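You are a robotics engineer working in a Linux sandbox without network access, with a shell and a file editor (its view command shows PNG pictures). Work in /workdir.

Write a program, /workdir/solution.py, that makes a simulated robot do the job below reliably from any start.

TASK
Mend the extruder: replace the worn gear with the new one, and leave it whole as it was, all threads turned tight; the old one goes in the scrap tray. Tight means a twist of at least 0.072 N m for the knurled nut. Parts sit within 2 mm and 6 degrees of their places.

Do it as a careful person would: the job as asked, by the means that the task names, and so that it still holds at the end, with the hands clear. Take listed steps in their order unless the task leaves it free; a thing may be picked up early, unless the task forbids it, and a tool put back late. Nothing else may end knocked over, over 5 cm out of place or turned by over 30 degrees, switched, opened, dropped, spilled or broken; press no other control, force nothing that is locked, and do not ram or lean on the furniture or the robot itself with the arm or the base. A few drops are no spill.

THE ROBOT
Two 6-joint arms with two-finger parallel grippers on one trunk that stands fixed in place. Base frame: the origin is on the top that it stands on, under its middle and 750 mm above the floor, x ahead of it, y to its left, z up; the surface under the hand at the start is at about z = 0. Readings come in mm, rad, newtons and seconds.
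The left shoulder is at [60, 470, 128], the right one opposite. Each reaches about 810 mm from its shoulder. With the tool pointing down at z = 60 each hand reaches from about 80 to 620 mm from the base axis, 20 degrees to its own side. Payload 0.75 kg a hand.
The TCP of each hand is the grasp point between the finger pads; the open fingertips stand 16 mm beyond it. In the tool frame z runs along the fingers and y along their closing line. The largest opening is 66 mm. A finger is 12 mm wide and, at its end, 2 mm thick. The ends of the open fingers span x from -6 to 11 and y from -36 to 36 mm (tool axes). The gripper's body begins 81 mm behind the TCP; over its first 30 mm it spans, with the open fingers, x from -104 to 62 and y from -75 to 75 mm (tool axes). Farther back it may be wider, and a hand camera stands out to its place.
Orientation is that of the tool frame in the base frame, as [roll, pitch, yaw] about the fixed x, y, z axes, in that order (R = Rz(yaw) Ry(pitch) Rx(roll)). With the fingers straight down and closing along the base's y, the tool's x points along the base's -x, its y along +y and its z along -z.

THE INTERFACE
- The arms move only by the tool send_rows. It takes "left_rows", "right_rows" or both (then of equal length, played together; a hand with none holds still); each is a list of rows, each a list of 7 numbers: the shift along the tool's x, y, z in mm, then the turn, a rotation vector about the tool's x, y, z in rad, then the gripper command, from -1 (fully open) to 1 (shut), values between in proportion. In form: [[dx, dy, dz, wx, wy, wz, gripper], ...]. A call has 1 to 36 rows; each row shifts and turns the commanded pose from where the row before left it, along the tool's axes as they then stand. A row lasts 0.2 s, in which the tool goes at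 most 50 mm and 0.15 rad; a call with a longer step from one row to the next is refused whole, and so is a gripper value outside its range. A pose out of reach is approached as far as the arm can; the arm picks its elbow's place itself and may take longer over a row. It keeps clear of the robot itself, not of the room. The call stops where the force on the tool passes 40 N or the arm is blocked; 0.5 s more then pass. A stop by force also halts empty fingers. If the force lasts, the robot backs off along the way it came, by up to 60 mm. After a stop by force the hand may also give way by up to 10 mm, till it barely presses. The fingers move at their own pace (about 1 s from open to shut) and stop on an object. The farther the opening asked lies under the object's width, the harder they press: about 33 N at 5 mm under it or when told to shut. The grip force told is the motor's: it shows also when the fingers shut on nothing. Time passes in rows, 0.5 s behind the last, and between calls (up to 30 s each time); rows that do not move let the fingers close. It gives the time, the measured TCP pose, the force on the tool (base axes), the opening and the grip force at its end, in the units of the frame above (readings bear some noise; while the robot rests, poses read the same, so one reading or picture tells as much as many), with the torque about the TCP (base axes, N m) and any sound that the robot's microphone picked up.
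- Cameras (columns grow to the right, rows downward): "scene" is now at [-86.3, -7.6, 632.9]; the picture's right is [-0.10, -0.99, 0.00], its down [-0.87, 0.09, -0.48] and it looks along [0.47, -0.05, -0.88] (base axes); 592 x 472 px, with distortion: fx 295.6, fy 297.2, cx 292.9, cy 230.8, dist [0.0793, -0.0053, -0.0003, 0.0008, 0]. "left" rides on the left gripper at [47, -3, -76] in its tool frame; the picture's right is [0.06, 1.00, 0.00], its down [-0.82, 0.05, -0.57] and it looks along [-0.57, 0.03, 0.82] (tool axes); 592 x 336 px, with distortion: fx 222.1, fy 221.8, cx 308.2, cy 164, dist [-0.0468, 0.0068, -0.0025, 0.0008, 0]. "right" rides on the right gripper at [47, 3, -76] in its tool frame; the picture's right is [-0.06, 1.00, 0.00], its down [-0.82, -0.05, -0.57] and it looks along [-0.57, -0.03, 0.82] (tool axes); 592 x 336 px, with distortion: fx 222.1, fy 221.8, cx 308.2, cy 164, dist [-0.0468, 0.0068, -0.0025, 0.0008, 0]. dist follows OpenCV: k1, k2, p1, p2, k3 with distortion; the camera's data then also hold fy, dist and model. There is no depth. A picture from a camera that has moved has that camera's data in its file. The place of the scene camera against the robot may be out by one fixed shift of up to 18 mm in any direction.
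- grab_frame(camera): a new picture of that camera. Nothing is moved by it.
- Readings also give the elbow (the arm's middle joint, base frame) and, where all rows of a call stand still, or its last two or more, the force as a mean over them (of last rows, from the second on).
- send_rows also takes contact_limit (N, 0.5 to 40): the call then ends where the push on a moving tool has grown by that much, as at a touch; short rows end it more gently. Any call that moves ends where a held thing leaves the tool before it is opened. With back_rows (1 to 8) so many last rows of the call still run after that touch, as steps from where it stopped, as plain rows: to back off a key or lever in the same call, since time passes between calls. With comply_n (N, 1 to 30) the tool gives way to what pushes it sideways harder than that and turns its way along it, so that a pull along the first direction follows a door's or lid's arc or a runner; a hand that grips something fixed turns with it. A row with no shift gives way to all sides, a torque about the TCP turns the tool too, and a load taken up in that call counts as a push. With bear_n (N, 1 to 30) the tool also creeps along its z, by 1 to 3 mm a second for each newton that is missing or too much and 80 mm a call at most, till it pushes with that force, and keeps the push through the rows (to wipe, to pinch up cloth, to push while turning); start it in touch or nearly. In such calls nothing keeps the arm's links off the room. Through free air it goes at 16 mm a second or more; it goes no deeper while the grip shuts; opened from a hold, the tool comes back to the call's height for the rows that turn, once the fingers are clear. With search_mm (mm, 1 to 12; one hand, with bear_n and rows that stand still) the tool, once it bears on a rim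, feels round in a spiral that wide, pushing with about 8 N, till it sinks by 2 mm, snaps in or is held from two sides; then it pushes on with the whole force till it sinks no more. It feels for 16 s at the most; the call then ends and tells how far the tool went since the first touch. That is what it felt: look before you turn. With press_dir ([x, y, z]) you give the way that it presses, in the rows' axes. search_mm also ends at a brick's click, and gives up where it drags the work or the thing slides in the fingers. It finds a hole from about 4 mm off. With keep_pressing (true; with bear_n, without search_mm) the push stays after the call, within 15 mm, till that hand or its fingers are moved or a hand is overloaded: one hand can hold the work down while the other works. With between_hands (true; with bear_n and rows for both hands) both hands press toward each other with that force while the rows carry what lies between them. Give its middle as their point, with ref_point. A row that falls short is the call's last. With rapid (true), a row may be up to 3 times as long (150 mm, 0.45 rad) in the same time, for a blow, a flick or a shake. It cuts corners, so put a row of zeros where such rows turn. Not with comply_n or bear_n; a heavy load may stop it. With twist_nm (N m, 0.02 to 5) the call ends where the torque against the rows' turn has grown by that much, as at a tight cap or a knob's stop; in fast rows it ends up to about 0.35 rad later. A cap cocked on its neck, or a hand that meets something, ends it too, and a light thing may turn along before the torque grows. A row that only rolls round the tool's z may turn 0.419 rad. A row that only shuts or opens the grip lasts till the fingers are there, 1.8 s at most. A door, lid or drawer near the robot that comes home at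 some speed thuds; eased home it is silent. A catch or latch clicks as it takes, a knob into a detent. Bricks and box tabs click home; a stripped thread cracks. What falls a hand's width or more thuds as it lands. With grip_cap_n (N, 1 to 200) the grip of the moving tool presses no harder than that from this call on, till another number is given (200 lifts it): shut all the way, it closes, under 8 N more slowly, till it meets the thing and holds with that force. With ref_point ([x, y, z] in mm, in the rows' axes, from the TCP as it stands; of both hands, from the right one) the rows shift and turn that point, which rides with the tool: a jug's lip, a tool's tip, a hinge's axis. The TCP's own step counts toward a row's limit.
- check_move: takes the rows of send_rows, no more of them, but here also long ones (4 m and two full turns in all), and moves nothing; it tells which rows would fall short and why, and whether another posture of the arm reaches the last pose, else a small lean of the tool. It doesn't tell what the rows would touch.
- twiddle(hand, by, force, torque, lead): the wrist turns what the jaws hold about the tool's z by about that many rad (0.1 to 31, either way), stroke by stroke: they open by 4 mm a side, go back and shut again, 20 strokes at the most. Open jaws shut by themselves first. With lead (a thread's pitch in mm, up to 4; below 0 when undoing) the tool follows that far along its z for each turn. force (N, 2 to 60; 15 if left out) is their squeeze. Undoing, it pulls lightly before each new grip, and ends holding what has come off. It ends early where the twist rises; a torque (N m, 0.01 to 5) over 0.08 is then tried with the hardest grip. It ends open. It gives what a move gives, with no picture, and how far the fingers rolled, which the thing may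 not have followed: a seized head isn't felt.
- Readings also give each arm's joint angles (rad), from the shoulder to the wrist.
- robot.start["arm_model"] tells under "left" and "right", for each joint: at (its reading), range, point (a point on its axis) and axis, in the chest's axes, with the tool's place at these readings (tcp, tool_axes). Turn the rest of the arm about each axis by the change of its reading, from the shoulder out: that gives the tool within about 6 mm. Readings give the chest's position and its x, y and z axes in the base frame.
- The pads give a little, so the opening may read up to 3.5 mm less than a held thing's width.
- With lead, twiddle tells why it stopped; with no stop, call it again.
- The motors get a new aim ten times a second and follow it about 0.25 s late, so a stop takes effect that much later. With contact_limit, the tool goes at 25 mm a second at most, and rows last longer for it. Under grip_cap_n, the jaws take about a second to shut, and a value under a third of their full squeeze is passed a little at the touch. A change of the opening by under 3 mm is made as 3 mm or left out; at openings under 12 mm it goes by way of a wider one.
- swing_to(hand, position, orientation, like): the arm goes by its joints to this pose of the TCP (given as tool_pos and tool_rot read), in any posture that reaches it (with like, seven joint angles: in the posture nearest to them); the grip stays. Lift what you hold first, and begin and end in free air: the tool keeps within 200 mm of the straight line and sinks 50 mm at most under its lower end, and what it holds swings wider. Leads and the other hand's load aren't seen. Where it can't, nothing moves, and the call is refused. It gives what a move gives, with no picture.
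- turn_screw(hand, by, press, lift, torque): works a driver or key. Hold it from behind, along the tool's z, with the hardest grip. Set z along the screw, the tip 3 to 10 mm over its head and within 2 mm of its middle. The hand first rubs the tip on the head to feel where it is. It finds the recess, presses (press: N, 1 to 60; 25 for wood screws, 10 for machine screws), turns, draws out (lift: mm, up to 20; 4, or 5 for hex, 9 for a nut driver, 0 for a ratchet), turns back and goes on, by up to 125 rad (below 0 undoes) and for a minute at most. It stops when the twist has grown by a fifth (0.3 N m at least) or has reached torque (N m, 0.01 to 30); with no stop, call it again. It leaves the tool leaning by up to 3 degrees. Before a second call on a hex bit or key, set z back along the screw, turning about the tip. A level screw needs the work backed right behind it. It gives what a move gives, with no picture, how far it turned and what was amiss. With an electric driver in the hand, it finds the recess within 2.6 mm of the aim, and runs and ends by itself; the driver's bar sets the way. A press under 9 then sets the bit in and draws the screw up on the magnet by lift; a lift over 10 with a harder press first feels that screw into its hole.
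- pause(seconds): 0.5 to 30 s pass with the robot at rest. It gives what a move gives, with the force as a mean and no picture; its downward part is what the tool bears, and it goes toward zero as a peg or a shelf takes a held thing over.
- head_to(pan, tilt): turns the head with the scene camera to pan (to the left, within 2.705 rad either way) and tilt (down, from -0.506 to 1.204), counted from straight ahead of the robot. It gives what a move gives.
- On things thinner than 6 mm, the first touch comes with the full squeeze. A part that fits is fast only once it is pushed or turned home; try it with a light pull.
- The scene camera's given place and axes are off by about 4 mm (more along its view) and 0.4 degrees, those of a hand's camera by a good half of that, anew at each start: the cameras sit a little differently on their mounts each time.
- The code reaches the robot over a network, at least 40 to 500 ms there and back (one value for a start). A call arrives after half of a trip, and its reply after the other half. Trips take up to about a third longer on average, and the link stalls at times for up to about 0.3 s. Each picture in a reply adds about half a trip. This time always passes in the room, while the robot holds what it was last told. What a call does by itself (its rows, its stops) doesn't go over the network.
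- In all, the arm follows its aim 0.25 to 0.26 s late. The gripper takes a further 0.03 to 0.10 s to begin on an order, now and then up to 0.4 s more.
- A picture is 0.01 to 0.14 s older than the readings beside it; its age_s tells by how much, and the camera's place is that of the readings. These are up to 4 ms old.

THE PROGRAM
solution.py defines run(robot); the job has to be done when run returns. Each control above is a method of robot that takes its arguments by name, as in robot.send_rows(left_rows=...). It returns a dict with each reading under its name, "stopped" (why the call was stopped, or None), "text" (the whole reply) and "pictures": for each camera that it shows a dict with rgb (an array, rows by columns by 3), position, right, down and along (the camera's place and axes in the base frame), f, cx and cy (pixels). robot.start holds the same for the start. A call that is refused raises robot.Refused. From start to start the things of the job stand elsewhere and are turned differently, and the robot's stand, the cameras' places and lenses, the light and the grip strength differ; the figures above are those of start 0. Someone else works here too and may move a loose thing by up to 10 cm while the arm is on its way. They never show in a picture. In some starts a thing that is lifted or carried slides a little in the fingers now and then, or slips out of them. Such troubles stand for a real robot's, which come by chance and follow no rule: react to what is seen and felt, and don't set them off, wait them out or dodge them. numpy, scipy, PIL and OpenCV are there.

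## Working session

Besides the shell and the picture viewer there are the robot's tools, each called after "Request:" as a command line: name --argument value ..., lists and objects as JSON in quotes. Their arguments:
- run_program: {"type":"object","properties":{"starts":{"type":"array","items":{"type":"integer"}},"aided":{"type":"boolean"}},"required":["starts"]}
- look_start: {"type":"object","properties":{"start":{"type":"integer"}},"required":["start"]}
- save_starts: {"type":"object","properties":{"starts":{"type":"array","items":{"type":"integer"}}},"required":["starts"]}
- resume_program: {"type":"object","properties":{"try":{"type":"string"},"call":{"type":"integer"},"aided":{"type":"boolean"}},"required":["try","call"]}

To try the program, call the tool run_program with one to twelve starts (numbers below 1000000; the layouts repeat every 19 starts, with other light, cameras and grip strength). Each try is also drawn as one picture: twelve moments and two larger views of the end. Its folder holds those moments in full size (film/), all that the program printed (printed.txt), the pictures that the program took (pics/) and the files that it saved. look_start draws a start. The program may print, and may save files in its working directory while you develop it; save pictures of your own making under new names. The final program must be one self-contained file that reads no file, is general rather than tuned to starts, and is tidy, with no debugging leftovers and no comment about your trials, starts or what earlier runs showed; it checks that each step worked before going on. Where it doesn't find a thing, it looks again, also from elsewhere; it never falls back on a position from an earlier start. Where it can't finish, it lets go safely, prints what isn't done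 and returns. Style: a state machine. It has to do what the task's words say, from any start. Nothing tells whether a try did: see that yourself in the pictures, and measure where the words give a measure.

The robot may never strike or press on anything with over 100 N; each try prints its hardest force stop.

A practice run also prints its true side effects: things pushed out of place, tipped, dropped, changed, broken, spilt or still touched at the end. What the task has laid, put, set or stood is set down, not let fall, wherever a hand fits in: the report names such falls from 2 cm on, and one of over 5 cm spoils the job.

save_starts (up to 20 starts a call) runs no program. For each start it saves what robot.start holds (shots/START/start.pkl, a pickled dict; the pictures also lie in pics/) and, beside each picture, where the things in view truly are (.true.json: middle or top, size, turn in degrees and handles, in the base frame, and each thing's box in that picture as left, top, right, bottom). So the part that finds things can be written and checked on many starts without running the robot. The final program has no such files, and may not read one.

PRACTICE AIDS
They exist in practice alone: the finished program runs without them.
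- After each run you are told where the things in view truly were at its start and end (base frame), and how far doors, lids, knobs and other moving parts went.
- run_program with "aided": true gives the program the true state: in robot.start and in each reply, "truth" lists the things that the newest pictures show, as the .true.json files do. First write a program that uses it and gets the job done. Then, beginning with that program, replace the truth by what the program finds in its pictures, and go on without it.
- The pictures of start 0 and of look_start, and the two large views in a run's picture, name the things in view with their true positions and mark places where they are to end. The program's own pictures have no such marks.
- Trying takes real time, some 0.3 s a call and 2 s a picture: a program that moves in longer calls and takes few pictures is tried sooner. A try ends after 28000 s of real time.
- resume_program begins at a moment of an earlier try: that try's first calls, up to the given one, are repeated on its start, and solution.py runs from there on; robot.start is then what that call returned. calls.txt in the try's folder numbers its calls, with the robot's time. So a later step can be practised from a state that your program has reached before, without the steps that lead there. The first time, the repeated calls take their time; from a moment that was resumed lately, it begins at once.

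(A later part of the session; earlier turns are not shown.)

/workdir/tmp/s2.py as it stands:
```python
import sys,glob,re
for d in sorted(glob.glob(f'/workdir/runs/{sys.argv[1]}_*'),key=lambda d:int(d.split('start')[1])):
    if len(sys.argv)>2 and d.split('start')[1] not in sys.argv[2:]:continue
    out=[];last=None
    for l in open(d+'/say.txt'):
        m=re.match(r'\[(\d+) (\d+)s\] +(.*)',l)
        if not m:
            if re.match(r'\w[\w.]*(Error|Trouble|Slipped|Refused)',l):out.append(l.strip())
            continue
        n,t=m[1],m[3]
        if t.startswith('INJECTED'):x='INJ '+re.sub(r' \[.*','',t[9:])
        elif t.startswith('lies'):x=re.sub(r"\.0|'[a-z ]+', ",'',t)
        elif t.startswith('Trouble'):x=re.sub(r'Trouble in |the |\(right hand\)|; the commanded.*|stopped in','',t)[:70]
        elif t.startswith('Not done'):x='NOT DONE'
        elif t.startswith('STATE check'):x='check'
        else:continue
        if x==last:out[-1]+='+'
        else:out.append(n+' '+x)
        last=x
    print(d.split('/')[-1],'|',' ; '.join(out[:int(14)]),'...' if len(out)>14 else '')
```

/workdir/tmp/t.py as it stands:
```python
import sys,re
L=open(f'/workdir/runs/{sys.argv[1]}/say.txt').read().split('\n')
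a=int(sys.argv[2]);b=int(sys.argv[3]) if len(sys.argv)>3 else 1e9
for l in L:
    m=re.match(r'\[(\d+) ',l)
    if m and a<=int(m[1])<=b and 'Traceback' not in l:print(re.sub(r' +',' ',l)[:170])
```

Request:
run_program --starts '[50,51,52,53,54,57,58,60,61,62,63,64]' --aided true

```text
start 50: the program ran to its end; ended at 1862 s after 1018 calls; force stops 0; side effects: none; picture: runs/042_start50/film.png
truly, at the start (base frame, mm): extruder middle [213.0, -246.0, 46.0], turned -101.0 degrees; extruder cover middle [213.0, -246.0, 77.0], turned -101.0 degrees; new gear middle [227.0, 34.0, 13.0], turned -120.0 degrees; knurled nut middle [201.0, -228.0, 89.0], turned -101.0 degrees; knurled nut middle [225.0, -264.0, 89.0], turned -101.0 degrees; scrap top [204.0, 192.0, 4.0], turned -59.0 degrees; leaflet middle [376.0, -215.0, 169.0], turned -90.0 degrees; cell charger test button middle [330.0, 440.0, 25.0], slid to -0.0 (shut 0.0, open 3.0); cell charger middle [400.0, 440.0, 17.0], turned -90.0 degrees; soldering iron middle [325.0, -440.0, 39.0], turned -90.0 degrees; soldering iron cord middle [306.0, -378.0, 6.0]; bench power supply volts dial middle [399.0, 272.0, 75.0], turned to 0.0 degrees (shut 0.0, open 180.0); iron rest middle [300.0, -440.0, 24.0], turned -90.0 degrees; reflow hot plate start button middle [252.0, 575.0, 28.0], slid to -0.0 (shut 0.0, open 3.0); bench power supply power switch middle [403.0, 290.0, 28.0], turned to -7.0 degrees (shut -7.0, open 7.0); rough bracket middle [220.0, 520.0, 21.0], turned -90.0 degrees
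truly, at the end (base frame, mm): extruder middle [206.0, -248.0, 46.0], turned -102.0 degrees; extruder cover middle [206.0, -247.0, 77.0], turned -102.0 degrees; knurled nut middle [194.0, -229.0, 89.0], turned 42.0 degrees; knurled nut middle [218.0, -266.0, 89.0], turned -56.0 degrees; worn gear middle [204.0, 191.0, 13.0], turned -157.0 degrees; scrap top [204.0, 191.0, 4.0], turned -59.0 degrees; battery cell middle [220.0, 325.0, 9.0], turned 0.0 degrees; battery cell middle [210.0, 290.0, 9.0], turned 0.0 degrees; pasted board middle [225.0, 400.0, 6.0], turned -86.0 degrees; soldering iron middle [325.0, -440.0, 39.0], turned -90.0 degrees; leaflet middle [381.0, -214.0, 169.0], turned -92.0 degrees; test fan middle [319.0, 240.0, 42.0], turned to 0.0 degrees (shut 0.0, open 360.0); soldering iron cord middle [306.0, -378.0, 6.0]; cell charger test button middle [330.0, 440.0, 25.0], slid to -0.0 (shut 0.0, open 3.0); iron rest middle [300.0, -440.0, 24.0], turned -90.0 degrees; scrap tray middle [204.0, 191.0, 10.0], turned -59.0 degrees
truly, parts that move: cell charger test button slides from 0 (shut) to 3 (open) mm: -0 at the start, -0 to -0 on the way, -0 at the end; bench power supply volts dial turns from 0 (shut) to 180 (open) degrees: 0 at the start, 0 to 0 on the way, 0 at the end; reflow hot plate start button slides from 0 (shut) to 3 (open) mm: -0 at the start, -0 to -0 on the way, -0 at the end; bench power supply power switch turns from -7 (shut) to 7 (open) degrees: -7 at the start, -7 to -7 on the way, -7 at the end; test fan turns from 0 (shut) to 360 (open) degrees: 0 at the start, 0 to 0 on the way, 0 at the end; bench power supply output button slides from 0 (shut) to 3 (open) mm: -0 at the start, -0 to -0 on the way, -0 at the end; insert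 press knob slides from 0 (shut) to 75 (open) mm: -0 at the start, -0 to -0 on the way, -0 at the end

start 51: the program ran to its end; ended at 335 s after 179 calls; force stops 0; side effects: none; picture: runs/042_start51/film.png
truly, at the start (base frame, mm): extruder middle [73.0, -197.0, 46.0], turned -86.0 degrees; extruder cover middle [73.0, -197.0, 77.0], turned -86.0 degrees; new gear middle [209.0, 26.0, 13.0], turned -98.0 degrees; knurled nut middle [56.0, -183.0, 89.0], turned -86.0 degrees; knurled nut middle [89.0, -212.0, 89.0], turned -86.0 degrees; scrap top [236.0, 191.0, 4.0], turned -101.0 degrees; soldering station power switch middle [457.0, -422.0, 68.0], turned to -7.0 degrees (shut -7.0, open 7.0); soldering iron middle [325.0, -440.0, 39.0], turned -90.0 degrees; cell charger test button middle [330.0, 440.0, 25.0], slid to -0.0 (shut 0.0, open 3.0); cell charger middle [400.0, 440.0, 17.0], turned -90.0 degrees; iron rest middle [300.0, -440.0, 24.0], turned -90.0 degrees; leaflet middle [376.0, -215.0, 169.0], turned -90.0 degrees; bench power supply volts dial middle [399.0, 272.0, 75.0], turned to 0.0 degrees (shut 0.0, open 180.0); tip cleaner middle [440.0, -550.0, 20.0], turned -90.0 degrees; soldering iron cord middle [306.0, -378.0, 6.0]; reflow hot plate start button middle [252.0, 575.0, 28.0], slid to -0.0 (shut 0.0, open 3.0)
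truly, at the end (base frame, mm): extruder middle [73.0, -197.0, 46.0], turned -86.0 degrees; extruder cover middle [73.0, -197.0, 77.0], turned -86.0 degrees; new gear middle [209.0, 26.0, 13.0], turned -98.0 degrees; knurled nut middle [56.0, -183.0, 89.0], turned -86.0 degrees; knurled nut middle [89.0, -212.0, 89.0], turned -86.0 degrees; scrap top [236.0, 191.0, 4.0], turned -101.0 degrees; battery cell middle [220.0, 325.0, 9.0], turned 0.0 degrees; battery cell middle [210.0, 290.0, 9.0], turned 0.0 degrees; soldering iron middle [325.0, -440.0, 39.0], turned -90.0 degrees; pasted board middle [225.0, 400.0, 6.0], turned -86.0 degrees; leaflet middle [376.0, -215.0, 169.0], turned -90.0 degrees; soldering iron cord middle [306.0, -378.0, 6.0]; test fan middle [319.0, 240.0, 42.0], turned to 0.0 degrees (shut 0.0, open 360.0); iron rest middle [300.0, -440.0, 24.0], turned -90.0 degrees; scrap tray middle [236.0, 191.0, 10.0], turned -101.0 degrees; cell charger test button middle [330.0, 440.0, 25.0], slid to -0.0 (shut 0.0, open 3.0)
truly, parts that move: soldering station power switch turns from -7 (shut) to 7 (open) degrees: -7 at the start, -7 to -7 on the way, -7 at the end; cell charger test button slides from 0 (shut) to 3 (open) mm: -0 at the start, -0 to -0 on the way, -0 at the end; bench power supply volts dial turns from 0 (shut) to 180 (open) degrees: 0 at the start, 0 to 0 on the way, 0 at the end; reflow hot plate start button slides from 0 (shut) to 3 (open) mm: -0 at the start, -0 to -0 on the way, -0 at the end; bench power supply power switch turns from -7 (shut) to 7 (open) degrees: -7 at the start, -7 to -7 on the way, -7 at the end; test fan turns from 0 (shut) to 360 (open) degrees: 0 at the start, 0 to 0 on the way, 0 at the end; bench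 power supply output button slides from 0 (shut) to 3 (open) mm: -0 at the start, -0 to -0 on the way, -0 at the end

start 52: the program ran to its end; ended at 1670 s after 946 calls; force stops 0; side effects: ex gear worn was dropped, not set down; picture: runs/042_start52/film.png
truly, at the start (base frame, mm): extruder middle [160.0, -192.0, 46.0], turned -142.0 degrees; extruder cover middle [160.0, -192.0, 77.0], turned -142.0 degrees; new gear middle [198.0, 60.0, 13.0], turned -90.0 degrees; knurled nut middle [162.0, -170.0, 89.0], turned -142.0 degrees; knurled nut middle [157.0, -214.0, 89.0], turned -142.0 degrees; scrap top [202.0, 206.0, 4.0], turned -103.0 degrees; cell charger test button middle [330.0, 440.0, 25.0], slid to -0.0 (shut 0.0, open 3.0); cell charger middle [400.0, 440.0, 17.0], turned -90.0 degrees; leaflet middle [376.0, -215.0, 169.0], turned -90.0 degrees; bench power supply volts dial middle [399.0, 272.0, 75.0], turned to 0.0 degrees (shut 0.0, open 180.0); reflow hot plate start button middle [252.0, 575.0, 28.0], slid to -0.0 (shut 0.0, open 3.0); bench power supply power switch middle [403.0, 290.0, 28.0], turned to -7.0 degrees (shut -7.0, open 7.0); rough bracket middle [220.0, 520.0, 21.0], turned -90.0 degrees; pasted board middle [225.0, 400.0, 6.0], turned -86.0 degrees; test fan middle [319.0, 240.0, 42.0], turned to 0.0 degrees (shut 0.0, open 360.0); bench power supply output button middle [405.0, 198.0, 85.0], slid to -0.0 (shut 0.0, open 3.0)
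truly, at the end (base frame, mm): extruder middle [156.0, -195.0, 46.0], turned -139.0 degrees; extruder cover middle [182.0, -319.0, 5.0], turned -165.0 degrees; new gear middle [198.0, 60.0, 13.0], turned -90.0 degrees; knurled nut middle [39.0, -162.0, 7.0], turned -155.0 degrees; knurled nut middle [46.0, -249.0, 7.0], turned -99.0 degrees; worn gear middle [422.0, -154.0, 13.0], turned 160.0 degrees; scrap top [202.0, 206.0, 4.0], turned -103.0 degrees; battery cell middle [220.0, 325.0, 9.0], turned 0.0 degrees; battery cell middle [210.0, 290.0, 9.0], turned 0.0 degrees; pasted board middle [225.0, 400.0, 6.0], turned -86.0 degrees; test fan middle [319.0, 240.0, 42.0], turned to 0.0 degrees (shut 0.0, open 360.0); scrap tray middle [202.0, 206.0, 10.0], turned -103.0 degrees; cell charger test button middle [330.0, 440.0, 25.0], slid to -0.0 (shut 0.0, open 3.0); bench power supply volts dial middle [399.0, 272.0, 75.0], turned to 0.0 degrees (shut 0.0, open 180.0); rough bracket middle [220.0, 520.0, 21.0], turned -90.0 degrees; spares tray middle [198.0, 5.0, 5.0], turned -90.0 degrees
truly, parts that move: cell charger test button slides from 0 (shut) to 3 (open) mm: -0 at the start, -0 to -0 on the way, -0 at the end; bench power supply volts dial turns from 0 (shut) to 180 (open) degrees: 0 at the start, 0 to 0 on the way, 0 at the end; reflow hot plate start button slides from 0 (shut) to 3 (open) mm: -0 at the start, -0 to -0 on the way, -0 at the end; bench power supply power switch turns from -7 (shut) to 7 (open) degrees: -7 at the start, -7 to -7 on the way, -7 at the end; test fan turns from 0 (shut) to 360 (open) degrees: 0 at the start, 0 to 0 on the way, 0 at the end; bench power supply output button slides from 0 (shut) to 3 (open) mm: -0 at the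 start, -0 to -0 on the way, -0 at the end; insert press knob slides from 0 (shut) to 75 (open) mm: -0 at the start, -0 to -0 on the way, -0 at the end; fume extractor power switch turns from -7 (shut) to 7 (open) degrees: -7 at the start, -7 to -7 on the way, -7 at the end

start 53: the program ran to its end; ended at 1425 s after 977 calls; force stops 0; side effects: none; picture: runs/042_start53/film.png
truly, at the start (base frame, mm): extruder middle [235.0, -186.0, 46.0], turned -93.0 degrees; extruder cover middle [235.0, -186.0, 77.0], turned -93.0 degrees; new gear middle [223.0, 41.0, 13.0], turned -91.0 degrees; knurled nut middle [221.0, -170.0, 89.0], turned -93.0 degrees; knurled nut middle [250.0, -203.0, 89.0], turned -93.0 degrees; scrap top [195.0, 192.0, 4.0], turned -88.0 degrees; leaflet middle [376.0, -215.0, 169.0], turned -90.0 degrees; cell charger test button middle [330.0, 440.0, 25.0], slid to -0.0 (shut 0.0, open 3.0); cell charger middle [400.0, 440.0, 17.0], turned -90.0 degrees; soldering iron middle [325.0, -440.0, 39.0], turned -90.0 degrees; bench power supply volts dial middle [399.0, 272.0, 75.0], turned to 0.0 degrees (shut 0.0, open 180.0); soldering iron cord middle [306.0, -378.0, 6.0]; reflow hot plate start button middle [252.0, 575.0, 28.0], slid to -0.0 (shut 0.0, open 3.0); bench power supply power switch middle [403.0, 290.0, 28.0], turned to -7.0 degrees (shut -7.0, open 7.0); iron rest middle [300.0, -440.0, 24.0], turned -90.0 degrees; rough bracket middle [220.0, 520.0, 21.0], turned -90.0 degrees
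truly, at the end (base frame, mm): extruder middle [235.0, -189.0, 46.0], turned -104.0 degrees; extruder cover middle [105.0, -190.0, 5.0], turned -90.0 degrees; new gear middle [226.0, 46.0, 13.0], turned -90.0 degrees; knurled nut middle [130.0, -260.0, 7.0], turned -54.0 degrees; knurled nut middle [132.0, -87.0, 7.0], turned 98.0 degrees; worn gear middle [235.0, -189.0, 63.0], turned -99.0 degrees; scrap top [195.0, 192.0, 4.0], turned -88.0 degrees; battery cell middle [220.0, 325.0, 9.0], turned 0.0 degrees; soldering iron middle [325.0, -440.0, 39.0], turned -90.0 degrees; battery cell middle [210.0, 290.0, 9.0], turned 0.0 degrees; leaflet middle [376.0, -215.0, 169.0], turned -90.0 degrees; soldering iron cord middle [306.0, -378.0, 6.0]; pasted board middle [225.0, 400.0, 6.0], turned -86.0 degrees; iron rest middle [300.0, -440.0, 24.0], turned -90.0 degrees; test fan middle [319.0, 240.0, 42.0], turned to 0.0 degrees (shut 0.0, open 360.0); scrap tray middle [195.0, 192.0, 10.0], turned -88.0 degrees
truly, parts that move: cell charger test button slides from 0 (shut) to 3 (open) mm: -0 at the start, -0 to -0 on the way, -0 at the end; bench power supply volts dial turns from 0 (shut) to 180 (open) degrees: 0 at the start, 0 to 0 on the way, 0 at the end; reflow hot plate start button slides from 0 (shut) to 3 (open) mm: -0 at the start, -0 to -0 on the way, -0 at the end; bench power supply power switch turns from -7 (shut) to 7 (open) degrees: -7 at the start, -7 to -7 on the way, -7 at the end; test fan turns from 0 (shut) to 360 (open) degrees: 0 at the start, 0 to 0 on the way, 0 at the end; bench power supply output button slides from 0 (shut) to 3 (open) mm: -0 at the start, -0 to -0 on the way, -0 at the end; insert press knob slides from 0 (shut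) to 75 (open) mm: -0 at the start, -0 to -0 on the way, -0 at the end; heat insert press power switch turns from -7 (shut) to 7 (open) degrees: -7 at the start, -7 to -7 on the way, -7 at the end

start 54: the program ran to its end; ended at 1691 s after 1084 calls; force stops 0; side effects: none; picture: runs/042_start54/film.png
truly, at the start (base frame, mm): extruder middle [190.0, -201.0, 46.0], turned -139.0 degrees; extruder cover middle [190.0, -201.0, 77.0], turned -139.0 degrees; new gear middle [227.0, 46.0, 13.0], turned -86.0 degrees; knurled nut middle [191.0, -179.0, 89.0], turned -139.0 degrees; knurled nut middle [188.0, -223.0, 89.0], turned -139.0 degrees; scrap top [207.0, 175.0, 4.0], turned -79.0 degrees; insert press knob middle [416.0, 30.0, 230.0], slid to -0.0 (shut 0.0, open 75.0); spares tray middle [231.0, -9.0, 5.0], turned -86.0 degrees; leaflet middle [376.0, -215.0, 169.0], turned -90.0 degrees; soldering station power switch middle [457.0, -422.0, 68.0], turned to -7.0 degrees (shut -7.0, open 7.0); soldering iron middle [325.0, -440.0, 39.0], turned -90.0 degrees; scrap tray middle [207.0, 175.0, 10.0], turned -79.0 degrees; heat insert press power switch middle [540.0, -10.0, 81.0], turned to -7.0 degrees (shut -7.0, open 7.0); test fan middle [319.0, 240.0, 42.0], turned to 0.0 degrees (shut 0.0, open 360.0); iron rest middle [300.0, -440.0, 24.0], turned -90.0 degrees; soldering iron cord middle [306.0, -378.0, 6.0]
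truly, at the end (base frame, mm): extruder middle [189.0, -207.0, 46.0], turned -144.0 degrees; extruder cover middle [189.0, -207.0, 77.0], turned -144.0 degrees; knurled nut middle [192.0, -185.0, 89.0], turned -85.0 degrees; knurled nut middle [185.0, -229.0, 89.0], turned 139.0 degrees; worn gear middle [205.0, 177.0, 13.0], turned -150.0 degrees; scrap top [207.0, 175.0, 4.0], turned -79.0 degrees; battery cell middle [220.0, 325.0, 9.0], turned 0.0 degrees; battery cell middle [210.0, 290.0, 9.0], turned 0.0 degrees; soldering iron middle [325.0, -440.0, 39.0], turned -90.0 degrees; pasted board middle [225.0, 400.0, 6.0], turned -86.0 degrees; leaflet middle [376.0, -215.0, 169.0], turned -90.0 degrees; test fan middle [319.0, 240.0, 42.0], turned to 0.0 degrees (shut 0.0, open 360.0); soldering iron cord middle [306.0, -378.0, 6.0]; iron rest middle [300.0, -440.0, 24.0], turned -90.0 degrees; bench power supply volts dial middle [399.0, 272.0, 75.0], turned to 0.0 degrees (shut 0.0, open 180.0); scrap tray middle [207.0, 175.0, 10.0], turned -79.0 degrees
truly, parts that move: insert press knob slides from 0 (shut) to 75 (open) mm: -0 at the start, -0 to -0 on the way, -0 at the end; soldering station power switch turns from -7 (shut) to 7 (open) degrees: -7 at the start, -7 to -7 on the way, -7 at the end; heat insert press power switch turns from -7 (shut) to 7 (open) degrees: -7 at the start, -7 to -7 on the way, -7 at the end; test fan turns from 0 (shut) to 360 (open) degrees: 0 at the start, 0 to 0 on the way, 0 at the end; bench power supply volts dial turns from 0 (shut) to 180 (open) degrees: 0 at the start, 0 to 0 on the way, 0 at the end; cell charger test button slides from 0 (shut) to 3 (open) mm: -0 at the start, -0 to -0 on the way, -0 at the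 end; bench power supply output button slides from 0 (shut) to 3 (open) mm: -0 at the start, -0 to -0 on the way, -0 at the end; bench power supply power switch turns from -7 (shut) to 7 (open) degrees: -7 at the start, -7 to -7 on the way, -7 at the end

start 57: the program ran to its end; ended at 1587 s after 1045 calls; force stops 0; side effects: none; picture: runs/042_start57/film.png
truly, at the start (base frame, mm): extruder middle [163.0, -225.0, 46.0], turned -91.0 degrees; extruder cover middle [163.0, -225.0, 77.0], turned -91.0 degrees; new gear middle [226.0, 12.0, 13.0], turned -88.0 degrees; knurled nut middle [147.0, -209.0, 89.0], turned -91.0 degrees; knurled nut middle [178.0, -240.0, 89.0], turned -91.0 degrees; scrap top [205.0, 134.0, 4.0], turned -99.0 degrees; cell charger test button middle [330.0, 390.0, 25.0], slid to -0.0 (shut 0.0, open 3.0); cell charger middle [400.0, 390.0, 17.0], turned -90.0 degrees; leaflet middle [376.0, -265.0, 169.0], turned -90.0 degrees; rough bracket middle [220.0, 470.0, 21.0], turned -90.0 degrees; bench power supply volts dial middle [399.0, 222.0, 75.0], turned to 0.0 degrees (shut 0.0, open 180.0); pasted board middle [225.0, 350.0, 6.0], turned -86.0 degrees; bench power supply power switch middle [403.0, 240.0, 28.0], turned to -7.0 degrees (shut -7.0, open 7.0); battery cell middle [220.0, 275.0, 9.0], turned 0.0 degrees; soldering iron middle [325.0, -490.0, 39.0], turned -90.0 degrees; test fan middle [319.0, 190.0, 42.0], turned to 0.0 degrees (shut 0.0, open 360.0)
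truly, at the end (base frame, mm): extruder middle [162.0, -230.0, 46.0], turned -104.0 degrees; extruder cover middle [162.0, -230.0, 77.0], turned -103.0 degrees; knurled nut middle [151.0, -211.0, 89.0], turned 52.0 degrees; knurled nut middle [173.0, -248.0, 89.0], turned 170.0 degrees; worn gear middle [194.0, 131.0, 13.0], turned 4.0 degrees; scrap top [205.0, 134.0, 4.0], turned -99.0 degrees; pasted board middle [225.0, 350.0, 6.0], turned -86.0 degrees; battery cell middle [220.0, 275.0, 9.0], turned 0.0 degrees; leaflet middle [376.0, -265.0, 169.0], turned -90.0 degrees; battery cell middle [210.0, 240.0, 9.0], turned 0.0 degrees; rough bracket middle [220.0, 470.0, 21.0], turned -90.0 degrees; soldering iron cord middle [306.0, -428.0, 6.0]; soldering iron middle [325.0, -490.0, 39.0], turned -90.0 degrees; test fan middle [319.0, 190.0, 42.0], turned to 0.0 degrees (shut 0.0, open 360.0); reflow hot plate start button middle [252.0, 525.0, 28.0], slid to -0.0 (shut 0.0, open 3.0); iron rest middle [300.0, -490.0, 24.0], turned -90.0 degrees
truly, parts that move: cell charger test button slides from 0 (shut) to 3 (open) mm: -0 at the start, -0 to -0 on the way, -0 at the end; bench power supply volts dial turns from 0 (shut) to 180 (open) degrees: 0 at the start, 0 to 0 on the way, 0 at the end; bench power supply power switch turns from -7 (shut) to 7 (open) degrees: -7 at the start, -7 to -7 on the way, -7 at the end; test fan turns from 0 (shut) to 360 (open) degrees: 0 at the start, 0 to 0 on the way, 0 at the end; reflow hot plate start button slides from 0 (shut) to 3 (open) mm: -0 at the start, -0 to -0 on the way, -0 at the end; bench power supply output button slides from 0 (shut) to 3 (open) mm: -0 at the start, -0 to -0 on the way, -0 at the end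; insert press knob slides from 0 (shut) to 75 (open) mm: -0 at the start, -0 to -0 on the way, -0 at the end; heat insert press power switch turns from -7 (shut) to 7 (open) degrees: -7 at the start, -7 to -7 on the way, -7 at the end

start 58: the program ran to its end; ended at 1161 s after 773 calls; force stops 0; side effects: none; picture: runs/042_start58/film.png
truly, at the start (base frame, mm): extruder middle [201.0, -206.0, 46.0], turned -53.0 degrees; extruder cover middle [201.0, -206.0, 77.0], turned -53.0 degrees; new gear middle [211.0, 49.0, 13.0], turned -80.0 degrees; knurled nut middle [180.0, -204.0, 89.0], turned -53.0 degrees; knurled nut middle [223.0, -209.0, 89.0], turned -53.0 degrees; scrap top [214.0, 175.0, 4.0], turned -76.0 degrees; soldering station power switch middle [457.0, -422.0, 68.0], turned to -7.0 degrees (shut -7.0, open 7.0); soldering iron middle [325.0, -440.0, 39.0], turned -90.0 degrees; leaflet middle [376.0, -215.0, 169.0], turned -90.0 degrees; cell charger test button middle [330.0, 440.0, 25.0], slid to -0.0 (shut 0.0, open 3.0); cell charger middle [400.0, 440.0, 17.0], turned -90.0 degrees; bench power supply volts dial middle [399.0, 272.0, 75.0], turned to 0.0 degrees (shut 0.0, open 180.0); iron rest middle [300.0, -440.0, 24.0], turned -90.0 degrees; soldering iron cord middle [306.0, -378.0, 6.0]; tip cleaner middle [440.0, -550.0, 20.0], turned -90.0 degrees; bench power supply power switch middle [403.0, 290.0, 28.0], turned to -7.0 degrees (shut -7.0, open 7.0)
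truly, at the end (base frame, mm): extruder middle [203.0, -210.0, 46.0], turned -109.0 degrees; extruder cover middle [108.0, -111.0, 5.0], turned -103.0 degrees; new gear middle [237.0, -161.0, 9.0], turned -95.0 degrees; knurled nut middle [76.0, -176.0, 7.0], turned -49.0 degrees; knurled nut middle [94.0, -275.0, 7.0], turned -3.0 degrees; worn gear middle [214.0, 175.0, 13.0], turned 177.0 degrees; scrap top [214.0, 175.0, 4.0], turned -76.0 degrees; battery cell middle [220.0, 325.0, 9.0], turned 0.0 degrees; battery cell middle [210.0, 290.0, 9.0], turned 0.0 degrees; soldering iron middle [325.0, -440.0, 39.0], turned -90.0 degrees; leaflet middle [376.0, -215.0, 169.0], turned -90.0 degrees; pasted board middle [225.0, 400.0, 6.0], turned -86.0 degrees; soldering iron cord middle [306.0, -378.0, 6.0]; test fan middle [319.0, 240.0, 42.0], turned to 0.0 degrees (shut 0.0, open 360.0); iron rest middle [300.0, -440.0, 24.0], turned -90.0 degrees; scrap tray middle [214.0, 175.0, 10.0], turned -76.0 degrees
truly, parts that move: soldering station power switch turns from -7 (shut) to 7 (open) degrees: -7 at the start, -7 to -7 on the way, -7 at the end; cell charger test button slides from 0 (shut) to 3 (open) mm: -0 at the start, -0 to -0 on the way, -0 at the end; bench power supply volts dial turns from 0 (shut) to 180 (open) degrees: 0 at the start, 0 to 0 on the way, 0 at the end; bench power supply power switch turns from -7 (shut) to 7 (open) degrees: -7 at the start, -7 to -7 on the way, -7 at the end; test fan turns from 0 (shut) to 360 (open) degrees: 0 at the start, 0 to 0 on the way, 0 at the end; bench power supply output button slides from 0 (shut) to 3 (open) mm: -0 at the start, -0 to -0 on the way, -0 at the end; insert press knob slides from 0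 (shut) to 75 (open) mm: -0 at the start, -0 to -0 on the way, -0 at the end

start 60: the program ran to its end; ended at 1559 s after 1070 calls; force stops 0; side effects: none; picture: runs/042_start60/film.png
truly, at the start (base frame, mm): extruder middle [251.0, -205.0, 46.0], turned -88.0 degrees; extruder cover middle [251.0, -205.0, 77.0], turned -88.0 degrees; new gear middle [210.0, 122.0, 13.0], turned -82.0 degrees; knurled nut middle [235.0, -190.0, 89.0], turned -88.0 degrees; knurled nut middle [267.0, -220.0, 89.0], turned -88.0 degrees; worn gear middle [251.0, -205.0, 63.0], turned -88.0 degrees; scrap top [206.0, 264.0, 4.0], turned -73.0 degrees; insert press knob middle [416.0, 130.0, 230.0], slid to -0.0 (shut 0.0, open 75.0); leaflet middle [376.0, -115.0, 169.0], turned -90.0 degrees; spares tray middle [218.0, 68.0, 5.0], turned -82.0 degrees; soldering iron middle [325.0, -340.0, 39.0], turned -90.0 degrees; bench power supply output button middle [405.0, 298.0, 85.0], slid to -0.0 (shut 0.0, open 3.0); scrap tray middle [206.0, 264.0, 10.0], turned -73.0 degrees; iron rest middle [300.0, -340.0, 24.0], turned -90.0 degrees; soldering iron cord middle [306.0, -278.0, 6.0]; test fan middle [319.0, 340.0, 42.0], turned to 0.0 degrees (shut 0.0, open 360.0)
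truly, at the end (base frame, mm): extruder middle [244.0, -212.0, 46.0], turned -94.0 degrees; extruder cover middle [244.0, -211.0, 77.0], turned -93.0 degrees; knurled nut middle [230.0, -195.0, 89.0], turned 29.0 degrees; knurled nut middle [258.0, -228.0, 89.0], turned -27.0 degrees; worn gear middle [206.0, 264.0, 13.0], turned -131.0 degrees; scrap top [206.0, 264.0, 4.0], turned -73.0 degrees; soldering iron middle [325.0, -340.0, 39.0], turned -90.0 degrees; battery cell middle [210.0, 390.0, 9.0], turned 0.0 degrees; test fan middle [319.0, 340.0, 42.0], turned to 0.0 degrees (shut 0.0, open 360.0); scrap tray middle [206.0, 264.0, 10.0], turned -73.0 degrees; battery cell middle [220.0, 425.0, 9.0], turned 0.0 degrees; iron rest middle [300.0, -340.0, 24.0], turned -90.0 degrees; soldering iron cord middle [306.0, -280.0, 6.0]; bench power supply volts dial middle [399.0, 372.0, 75.0], turned to 0.0 degrees (shut 0.0, open 180.0); bench power supply output button middle [405.0, 298.0, 85.0], slid to -0.0 (shut 0.0, open 3.0); pasted board middle [225.0, 500.0, 6.0], turned -86.0 degrees
truly, parts that move: insert press knob slides from 0 (shut) to 75 (open) mm: -0 at the start, -0 to -0 on the way, -0 at the end; bench power supply output button slides from 0 (shut) to 3 (open) mm: -0 at the start, -0 to -0 on the way, -0 at the end; test fan turns from 0 (shut) to 360 (open) degrees: 0 at the start, 0 to 0 on the way, 0 at the end; bench power supply volts dial turns from 0 (shut) to 180 (open) degrees: 0 at the start, 0 to 0 on the way, 0 at the end; bench power supply power switch turns from -7 (shut) to 7 (open) degrees: -7 at the start, -7 to -7 on the way, -7 at the end

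start 61: the program ran to its end; ended at 1189 s after 880 calls; force stops 0; side effects: none; picture: runs/042_start61/film.png
truly, at the start (base frame, mm): extruder middle [48.0, -234.0, 46.0], turned -87.0 degrees; extruder cover middle [48.0, -234.0, 77.0], turned -87.0 degrees; new gear middle [201.0, 40.0, 13.0], turned -103.0 degrees; knurled nut middle [32.0, -219.0, 89.0], turned -87.0 degrees; knurled nut middle [65.0, -248.0, 89.0], turned -87.0 degrees; scrap top [233.0, 211.0, 4.0], turned -88.0 degrees; leaflet middle [376.0, -215.0, 169.0], turned -90.0 degrees; cell charger test button middle [330.0, 440.0, 25.0], slid to -0.0 (shut 0.0, open 3.0); soldering iron middle [325.0, -440.0, 39.0], turned -90.0 degrees; cell charger middle [400.0, 440.0, 17.0], turned -90.0 degrees; soldering iron cord middle [306.0, -378.0, 6.0]; bench power supply volts dial middle [399.0, 272.0, 75.0], turned to 0.0 degrees (shut 0.0, open 180.0); iron rest middle [300.0, -440.0, 24.0], turned -90.0 degrees; reflow hot plate start button middle [252.0, 575.0, 28.0], slid to -0.0 (shut 0.0, open 3.0); bench power supply power switch middle [403.0, 290.0, 28.0], turned to -7.0 degrees (shut -7.0, open 7.0); rough bracket middle [220.0, 520.0, 21.0], turned -90.0 degrees
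truly, at the end (base frame, mm): extruder middle [48.0, -236.0, 46.0], turned -100.0 degrees; extruder cover middle [48.0, -236.0, 77.0], turned -100.0 degrees; knurled nut middle [35.0, -218.0, 89.0], turned -152.0 degrees; knurled nut middle [60.0, -254.0, 89.0], turned 159.0 degrees; worn gear middle [233.0, 211.0, 13.0], turned 52.0 degrees; scrap top [234.0, 211.0, 4.0], turned -88.0 degrees; battery cell middle [220.0, 325.0, 9.0], turned 0.0 degrees; battery cell middle [210.0, 290.0, 9.0], turned 0.0 degrees; soldering iron middle [325.0, -440.0, 39.0], turned -90.0 degrees; pasted board middle [225.0, 400.0, 6.0], turned -86.0 degrees; leaflet middle [376.0, -215.0, 169.0], turned -90.0 degrees; soldering iron cord middle [306.0, -378.0, 6.0]; test fan middle [319.0, 240.0, 42.0], turned to 0.0 degrees (shut 0.0, open 360.0); iron rest middle [300.0, -440.0, 24.0], turned -90.0 degrees; scrap tray middle [234.0, 211.0, 10.0], turned -88.0 degrees; cell charger test button middle [330.0, 440.0, 25.0], slid to -0.0 (shut 0.0, open 3.0)
truly, parts that move: cell charger test button slides from 0 (shut) to 3 (open) mm: -0 at the start, -0 to -0 on the way, -0 at the end; bench power supply volts dial turns from 0 (shut) to 180 (open) degrees: 0 at the start, 0 to 0 on the way, 0 at the end; reflow hot plate start button slides from 0 (shut) to 3 (open) mm: -0 at the start, -0 to -0 on the way, -0 at the end; bench power supply power switch turns from -7 (shut) to 7 (open) degrees: -7 at the start, -7 to -7 on the way, -7 at the end; test fan turns from 0 (shut) to 360 (open) degrees: 0 at the start, 0 to 0 on the way, 0 at the end; bench power supply output button slides from 0 (shut) to 3 (open) mm: -0 at the start, -0 to -0 on the way, -0 at the end; insert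 press knob slides from 0 (shut) to 75 (open) mm: -0 at the start, -0 to -0 on the way, -0 at the end

start 62: the program ran to its end; ended at 1130 s after 563 calls; force stops 0; side effects: none; picture: runs/042_start62/film.png
truly, at the start (base frame, mm): extruder middle [210.0, -201.0, 46.0], turned -134.0 degrees; extruder cover middle [210.0, -201.0, 77.0], turned -134.0 degrees; new gear middle [227.0, 23.0, 13.0], turned -97.0 degrees; knurled nut middle [210.0, -179.0, 89.0], turned -134.0 degrees; knurled nut middle [211.0, -223.0, 89.0], turned -134.0 degrees; scrap top [232.0, 138.0, 4.0], turned -90.0 degrees; cell charger test button middle [330.0, 440.0, 25.0], slid to -0.0 (shut 0.0, open 3.0); cell charger middle [400.0, 440.0, 17.0], turned -90.0 degrees; bench power supply volts dial middle [399.0, 272.0, 75.0], turned to 0.0 degrees (shut 0.0, open 180.0); reflow hot plate start button middle [252.0, 575.0, 28.0], slid to -0.0 (shut 0.0, open 3.0); bench power supply power switch middle [403.0, 290.0, 28.0], turned to -7.0 degrees (shut -7.0, open 7.0); rough bracket middle [220.0, 520.0, 21.0], turned -90.0 degrees; pasted board middle [225.0, 400.0, 6.0], turned -86.0 degrees; leaflet middle [376.0, -215.0, 169.0], turned -90.0 degrees; test fan middle [319.0, 240.0, 42.0], turned to 0.0 degrees (shut 0.0, open 360.0); soldering iron middle [325.0, -440.0, 39.0], turned -90.0 degrees
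truly, at the end (base frame, mm): extruder middle [210.0, -201.0, 46.0], turned -135.0 degrees; extruder cover middle [210.0, -201.0, 77.0], turned -135.0 degrees; new gear middle [227.0, 23.0, 13.0], turned -97.0 degrees; knurled nut middle [210.0, -179.0, 89.0], turned -135.0 degrees; knurled nut middle [200.0, -214.0, 91.0], turned -120.0 degrees; scrap top [232.0, 138.0, 4.0], turned -90.0 degrees; soldering iron middle [325.0, -440.0, 39.0], turned -90.0 degrees; leaflet middle [376.0, -215.0, 169.0], turned -90.0 degrees; soldering iron cord middle [306.0, -378.0, 6.0]; iron rest middle [300.0, -440.0, 24.0], turned -90.0 degrees; battery cell middle [210.0, 290.0, 9.0], turned 0.0 degrees; battery cell middle [220.0, 325.0, 9.0], turned 0.0 degrees; pasted board middle [225.0, 400.0, 6.0], turned -86.0 degrees; rough bracket middle [220.0, 520.0, 21.0], turned -90.0 degrees; spares tray middle [221.0, -31.0, 5.0], turned -97.0 degrees; tip cleaner middle [440.0, -550.0, 20.0], turned -90.0 degrees
truly, parts that move: cell charger test button slides from 0 (shut) to 3 (open) mm: -0 at the start, -0 to -0 on the way, -0 at the end; bench power supply volts dial turns from 0 (shut) to 180 (open) degrees: 0 at the start, 0 to 0 on the way, 0 at the end; reflow hot plate start button slides from 0 (shut) to 3 (open) mm: -0 at the start, -0 to -0 on the way, -0 at the end; bench power supply power switch turns from -7 (shut) to 7 (open) degrees: -7 at the start, -7 to -7 on the way, -7 at the end; test fan turns from 0 (shut) to 360 (open) degrees: 0 at the start, 0 to 0 on the way, 0 at the end; bench power supply output button slides from 0 (shut) to 3 (open) mm: -0 at the start, -0 to -0 on the way, -0 at the end; insert press knob slides from 0 (shut) to 75 (open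) mm: -0 at the start, -0 to -0 on the way, -0 at the end

start 63: the program ran to its end; ended at 1547 s after 792 calls; force stops 0; side effects: none; picture: runs/042_start63/film.png
truly, at the start (base frame, mm): extruder middle [95.0, -159.0, 46.0], turned -140.0 degrees; extruder cover middle [95.0, -159.0, 77.0], turned -140.0 degrees; new gear middle [234.0, 55.0, 13.0], turned -95.0 degrees; knurled nut middle [97.0, -137.0, 89.0], turned -140.0 degrees; knurled nut middle [93.0, -181.0, 89.0], turned -140.0 degrees; scrap top [181.0, 197.0, 4.0], turned -109.0 degrees; soldering iron middle [325.0, -440.0, 39.0], turned -90.0 degrees; cell charger test button middle [330.0, 440.0, 25.0], slid to -0.0 (shut 0.0, open 3.0); cell charger middle [400.0, 440.0, 17.0], turned -90.0 degrees; leaflet middle [376.0, -215.0, 169.0], turned -90.0 degrees; soldering station power switch middle [458.0, -422.0, 68.0], turned to -7.0 degrees (shut -7.0, open 7.0); bench power supply volts dial middle [399.0, 272.0, 75.0], turned to 0.0 degrees (shut 0.0, open 180.0); iron rest middle [300.0, -440.0, 24.0], turned -90.0 degrees; soldering iron cord middle [306.0, -378.0, 6.0]; reflow hot plate start button middle [252.0, 575.0, 28.0], slid to -0.0 (shut 0.0, open 3.0); bench power supply power switch middle [403.0, 290.0, 28.0], turned to -7.0 degrees (shut -7.0, open 7.0)
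truly, at the end (base frame, mm): extruder middle [95.0, -159.0, 46.0], turned -140.0 degrees; extruder cover middle [95.0, -159.0, 77.0], turned -140.0 degrees; new gear middle [234.0, 55.0, 13.0], turned -95.0 degrees; knurled nut middle [138.0, -187.0, 9.0], turned 58.0 degrees; knurled nut middle [26.0, -264.0, 7.0], turned -77.0 degrees; worn gear middle [95.0, -159.0, 63.0], turned -140.0 degrees; scrap top [181.0, 197.0, 4.0], turned -109.0 degrees; battery cell middle [220.0, 325.0, 9.0], turned 0.0 degrees; pasted board middle [225.0, 400.0, 6.0], turned -86.0 degrees; battery cell middle [210.0, 290.0, 9.0], turned 0.0 degrees; cell charger test button middle [330.0, 440.0, 25.0], slid to -0.0 (shut 0.0, open 3.0); test fan middle [319.0, 240.0, 42.0], turned to 0.0 degrees (shut 0.0, open 360.0); scrap tray middle [181.0, 197.0, 10.0], turned -109.0 degrees; rough bracket middle [220.0, 520.0, 21.0], turned -90.0 degrees; bench power supply volts dial middle [399.0, 272.0, 75.0], turned to 0.0 degrees (shut 0.0, open 180.0); soldering iron middle [325.0, -440.0, 39.0], turned -90.0 degrees
truly, parts that move: cell charger test button slides from 0 (shut) to 3 (open) mm: -0 at the start, -0 to -0 on the way, -0 at the end; soldering station power switch turns from -7 (shut) to 7 (open) degrees: -7 at the start, -7 to -7 on the way, -7 at the end; bench power supply volts dial turns from 0 (shut) to 180 (open) degrees: 0 at the start, 0 to 0 on the way, 0 at the end; reflow hot plate start button slides from 0 (shut) to 3 (open) mm: -0 at the start, -0 to -0 on the way, -0 at the end; bench power supply power switch turns from -7 (shut) to 7 (open) degrees: -7 at the start, -7 to -7 on the way, -7 at the end; test fan turns from 0 (shut) to 360 (open) degrees: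 0 at the start, 0 to 0 on the way, 0 at the end; bench power supply output button slides from 0 (shut) to 3 (open) mm: -0 at the start, -0 to -0 on the way, -0 at the end; insert press knob slides from 0 (shut) to 75 (open) mm: -0 at the start, -0 to -0 on the way, -0 at the end

start 64: the program ran to its end; ended at 1550 s after 1110 calls; force stops 0; side effects: none; picture: runs/042_start64/film.png
truly, at the start (base frame, mm): extruder middle [146.0, -182.0, 46.0], turned -36.0 degrees; extruder cover middle [146.0, -182.0, 77.0], turned -36.0 degrees; new gear middle [210.0, 41.0, 13.0], turned -102.0 degrees; knurled nut middle [124.0, -185.0, 89.0], turned -36.0 degrees; knurled nut middle [168.0, -178.0, 89.0], turned -36.0 degrees; scrap top [223.0, 176.0, 4.0], turned -85.0 degrees; leaflet middle [376.0, -215.0, 169.0], turned -90.0 degrees; soldering iron middle [325.0, -440.0, 39.0], turned -90.0 degrees; cell charger test button middle [330.0, 440.0, 25.0], slid to -0.0 (shut 0.0, open 3.0); cell charger middle [400.0, 440.0, 17.0], turned -90.0 degrees; soldering iron cord middle [306.0, -378.0, 6.0]; iron rest middle [300.0, -440.0, 24.0], turned -90.0 degrees; bench power supply volts dial middle [399.0, 272.0, 75.0], turned to 0.0 degrees (shut 0.0, open 180.0); bench power supply power switch middle [403.0, 290.0, 28.0], turned to -7.0 degrees (shut -7.0, open 7.0); rough bracket middle [220.0, 520.0, 21.0], turned -90.0 degrees; pasted board middle [225.0, 400.0, 6.0], turned -86.0 degrees
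truly, at the end (base frame, mm): extruder middle [150.0, -189.0, 46.0], turned -41.0 degrees; extruder cover middle [150.0, -188.0, 77.0], turned 48.0 degrees; knurled nut middle [128.0, -190.0, 89.0], turned 106.0 degrees; knurled nut middle [172.0, -187.0, 89.0], turned 51.0 degrees; worn gear middle [222.0, 179.0, 13.0], turned -139.0 degrees; scrap top [223.0, 176.0, 4.0], turned -85.0 degrees; battery cell middle [220.0, 325.0, 9.0], turned 0.0 degrees; battery cell middle [210.0, 290.0, 9.0], turned 0.0 degrees; pasted board middle [225.0, 400.0, 6.0], turned -86.0 degrees; soldering iron middle [325.0, -440.0, 39.0], turned -90.0 degrees; test fan middle [319.0, 240.0, 42.0], turned to 0.0 degrees (shut 0.0, open 360.0); leaflet middle [376.0, -215.0, 169.0], turned -90.0 degrees; soldering iron cord middle [306.0, -378.0, 6.0]; iron rest middle [300.0, -440.0, 24.0], turned -90.0 degrees; bench power supply volts dial middle [399.0, 272.0, 75.0], turned to 0.0 degrees (shut 0.0, open 180.0); scrap tray middle [223.0, 176.0, 10.0], turned -85.0 degrees
truly, parts that move: cell charger test button slides from 0 (shut) to 3 (open) mm: -0 at the start, -0 to -0 on the way, -0 at the end; bench power supply volts dial turns from 0 (shut) to 180 (open) degrees: 0 at the start, 0 to 0 on the way, 0 at the end; bench power supply power switch turns from -7 (shut) to 7 (open) degrees: -7 at the start, -7 to -7 on the way, -7 at the end; test fan turns from 0 (shut) to 360 (open) degrees: 0 at the start, 0 to 0 on the way, 0 at the end; bench power supply output button slides from 0 (shut) to 3 (open) mm: -0 at the start, -0 to -0 on the way, -0 at the end; insert press knob slides from 0 (shut) to 75 (open) mm: -0 at the start, -0 to -0 on the way, -0 at the end
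```

```bash
cd /workdir; python3 tmp/s2.py 042; python3 tmp/t.py 042_start51 55 110 | cut -c1-200 | head -40
```

```text
042_start50 | 306 INJ drop cover ; 308 lies [([215, -247, 77], -102, 1)] ; 309 take_off_cover: cover has slipped out ; 534 INJ drop new gear ; 536 lies [([150, -40, 13], -107, 90)] ; 537 fit_gear: new gear has slipped out ; 1002 check 
042_start51 | 38 measure_tray: left hand gets too few good views+++++++ ; 179 NOT DONE 
042_start52 | 402 take_off_gear: left hand finds no hold ; 474 take_off_gear: worn gear has slipped out ; 571 INJ drop worn gear ; 573 lies [([422, -154, 13], 160, 89)] ; 574 take_off_gear: worn gear has slipped out ; 785 search: worn gear is nowhere to be seen ; 946 search: right arm was stopped: it fell short ; 946 NOT DONE 
042_start53 | 232 take_off_nut: knurled nut has slipped out ; 270 rescue: right hand does not get to its place ; 315 INJ drop knurled nut ; 317 lies [([221, -170, 89], -93, 0), ([46, 75, 9], 47, 90)] ; 318 rescue: knurled nut has slipped out ; 668 take_off_gear: fingers shut to 15.4 mm, not 8 mm ; 707 take_off_gear: fingers shut to 14.0 mm, not 8 mm ; 749 take_off_gear: fingers shut to 14.3 mm, not 8 mm ; 790 take_off_gear: fingers shut to 15.4 mm, not 8 mm ; 835 take_off_gear: fingers shut to 14.3 mm, not 8 mm ; 874 take_off_gear: fingers shut to 15.0 mm, not 8 mm ; 915 take_off_gear: fingers shut to 15.4 mm, not 8 mm ; 955 take_off_gear: fingers shut to 15.0 mm, not 8 mm ; 977 NOT DONE 
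042_start54 | 277 INJ drop knurled nut ; 279 lies [([-33, -287, 7], -122, 0), ([72, -159, 7], -142, 0)] ; 280 take_off_nut: knurled nut has slipped out ; 373 take_off_gear: left hand finds no hold ; 474 INJ drop worn gear ; 476 lies [([215, 66, 13], -155, 90)] ; 477 scrap_gear: worn gear has slipped out ; 1068 check 
042_start57 | 374 INJ drop worn gear ; 376 lies [([147, -145, 116], -106, 1)] ; 377 take_off_gear: worn gear has slipped out ; 429 scrap_gear: worn gear may have rolled ; 643 INJ drop knurled nut ; 645 lies [([43, -270, 7], -66, 0), ([94, -193, 7], -54, 180)] ; 646 fit_nut: knurled nut has slipped out ; 1029 check 
042_start58 | 446 INJ drop new gear ; 448 lies [([237, -161, 9], -94, 90)] ; 449 fit_gear: new gear has slipped out ; 488 rescue: right hand does not get to its place+++++++ ; 773 NOT DONE 
042_start60 | 464 take_off_gear: worn gear has slipped out ; 1054 check 
042_start61 | 864 check 
042_start62 | 151 INJ drop knurled nut ; 153 lies [([210, -179, 89], -135, 0), ([200, -214, 91], -120, 90)] ; 154 take_off_nut: knurled nut has slipped out ; 348 search: knurled nut is nowhere to be seen+ ; 563 NOT DONE 
042_start63 | 256 INJ drop knurled nut ; 258 lies [([138, -187, 9], 58, 90), ([26, -264, 7], -77, 0)] ; 259 take_off_nut: knurled nut has slipped out ; 520 search: knurled nut is nowhere to be seen+ ; 792 NOT DONE 
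042_start64 | 314 INJ drop cover ; 316 lies [([122, -211, 122], 84, 1)] ; 317 take_off_cover: cover has slipped out ; 445 scrap_gear: worn gear is not where it was ; 774 INJ drop knurled nut ; 776 lies [([66, -121, 9], -16, 90), ([170, -179, 89], 60, 0)] ; 777 fit_nut: knurled nut has slipped out ; 1094 check 
[56 104s] find v15 0.94 at [250.99 211.24 -0.13] 75.8 moved [ 0.86 -7.54 -0.87]
[56 104s] Trouble in measure_tray: the left hand gets too few good views
[56 104s] STATE recover [('extruder', [73.0, -197.0, 46.0], -86.0, 0), ('extruder cover', [73.0, -197.0, 77.0], -86.0, 0), ('new gear', [209.0, 26.0, 13.0], -98.0, 0), ('
[57 106s] load [0. 0. 0.] at [ 189.34 -337.74 203.8 ] F [0.8 1.1 0.5]
[59 108s] load [0. 0. 0.] at [249.3 217.6 123.5] F [0.4 0.5 0.1]
[66 122s] glance v16 True 0.81 [ 69.75 -199.98 -0.16] -85.7
[66 122s] STATE measure_tray [('extruder', [73.0, -197.0, 46.0], -86.0, 0), ('extruder cover', [73.0, -197.0, 77.0], -86.0, 0), ('new gear', [209.0, 26.0, 13.0], -98.0, 0
[68 126s] like [ 1.38 183. ]
[68 126s] find v17 0.99 at [235.64 196.13 -0.65] 79.3 moved [ 3.42 1.2 -0.65]
[71 132s] find v18 0.96 at [249.83 218.62 0.69] 76.1 moved [13.98 21.34 0.62]
[74 138s] find v19 0.97 at [251.21 211.56 -0.01] 75.7 moved [ 1.34 -6.9 -0.68]
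[74 138s] Trouble in measure_tray: the left hand gets too few good views
[74 138s] STATE recover [('extruder', [73.0, -197.0, 46.0], -86.0, 0), ('extruder cover', [73.0, -197.0, 77.0], -86.0, 0), ('new gear', [209.0, 26.0, 13.0], -98.0, 0), ('
[75 140s] load [0. 0. 0.] at [ 187.71 -336.87 203.23] F [ 0.7 -0.5 0. ]
[77 142s] load [0. 0. 0.] at [250.3 215.9 124.1] F [-0.9 1.5 -1.1]
[84 156s] glance v20 True 0.83 [ 69.82 -199.91 -0.15] -85.7
[84 156s] STATE measure_tray [('extruder', [73.0, -197.0, 46.0], -86.0, 0), ('extruder cover', [73.0, -197.0, 77.0], -86.0, 0), ('new gear', [209.0, 26.0, 13.0], -98.0, 0
[86 160s] like [ 1.39 183. ]
[86 160s] find v21 0.99 at [235.57 196.18 -0.66] 79.4 moved [ 3.34 1.15 -0.66]
[89 166s] find v22 0.96 at [249.9 219.09 0.6 ] 76.1 moved [14.12 21.81 0.53]
[92 172s] find v23 0.94 at [251.39 211.51 0.07] 75.7 moved [ 1.44 -7.49 -0.52]
[92 172s] Trouble in measure_tray: the left hand gets too few good views
[92 172s] STATE recover [('extruder', [73.0, -197.0, 46.0], -86.0, 0), ('extruder cover', [73.0, -197.0, 77.0], -86.0, 0), ('new gear', [209.0, 26.0, 13.0], -98.0, 0), ('
[93 174s] load [0. 0. 0.] at [ 189.35 -338.45 203.13] F [0.2 1.2 0.3]
[95 176s] load [0. 0. 0.] at [248.1 216. 123.7] F [-2. 0.6 -1.2]
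[102 190s] glance v24 True 0.8 [ 69.78 -200.01 -0.28] -85.6
[102 190s] STATE measure_tray [('extruder', [73.0, -197.0, 46.0], -86.0, 0), ('extruder cover', [73.0, -197.0, 77.0], -86.0, 0), ('new gear', [209.0, 26.0, 13.0], -98.0, 
[104 194s] like [ 1.39 183. ]
[104 194s] find v25 0.99 at [235.6 196.17 -0.66] 79.3 moved [ 3.38 1.15 -0.66]
[107 200s] find v26 0.96 at [250.19 218.83 0.74] 76.1 moved [14.42 21.54 0.67]
[110 206s] find v27 0.95 at [250.88 211.46 0.18] 75.7 moved [ 0.62 -7.24 -0.55]
[110 206s] Trouble in measure_tray: the left hand gets too few good views
[110 206s] STATE recover [('extruder', [73.0, -197.0, 46.0], -86.0, 0), ('extruder cover', [73.0, -197.0, 77.0], -86.0, 0), ('new gear', [209.0, 26.0, 13.0], -98.0, 0), (
```

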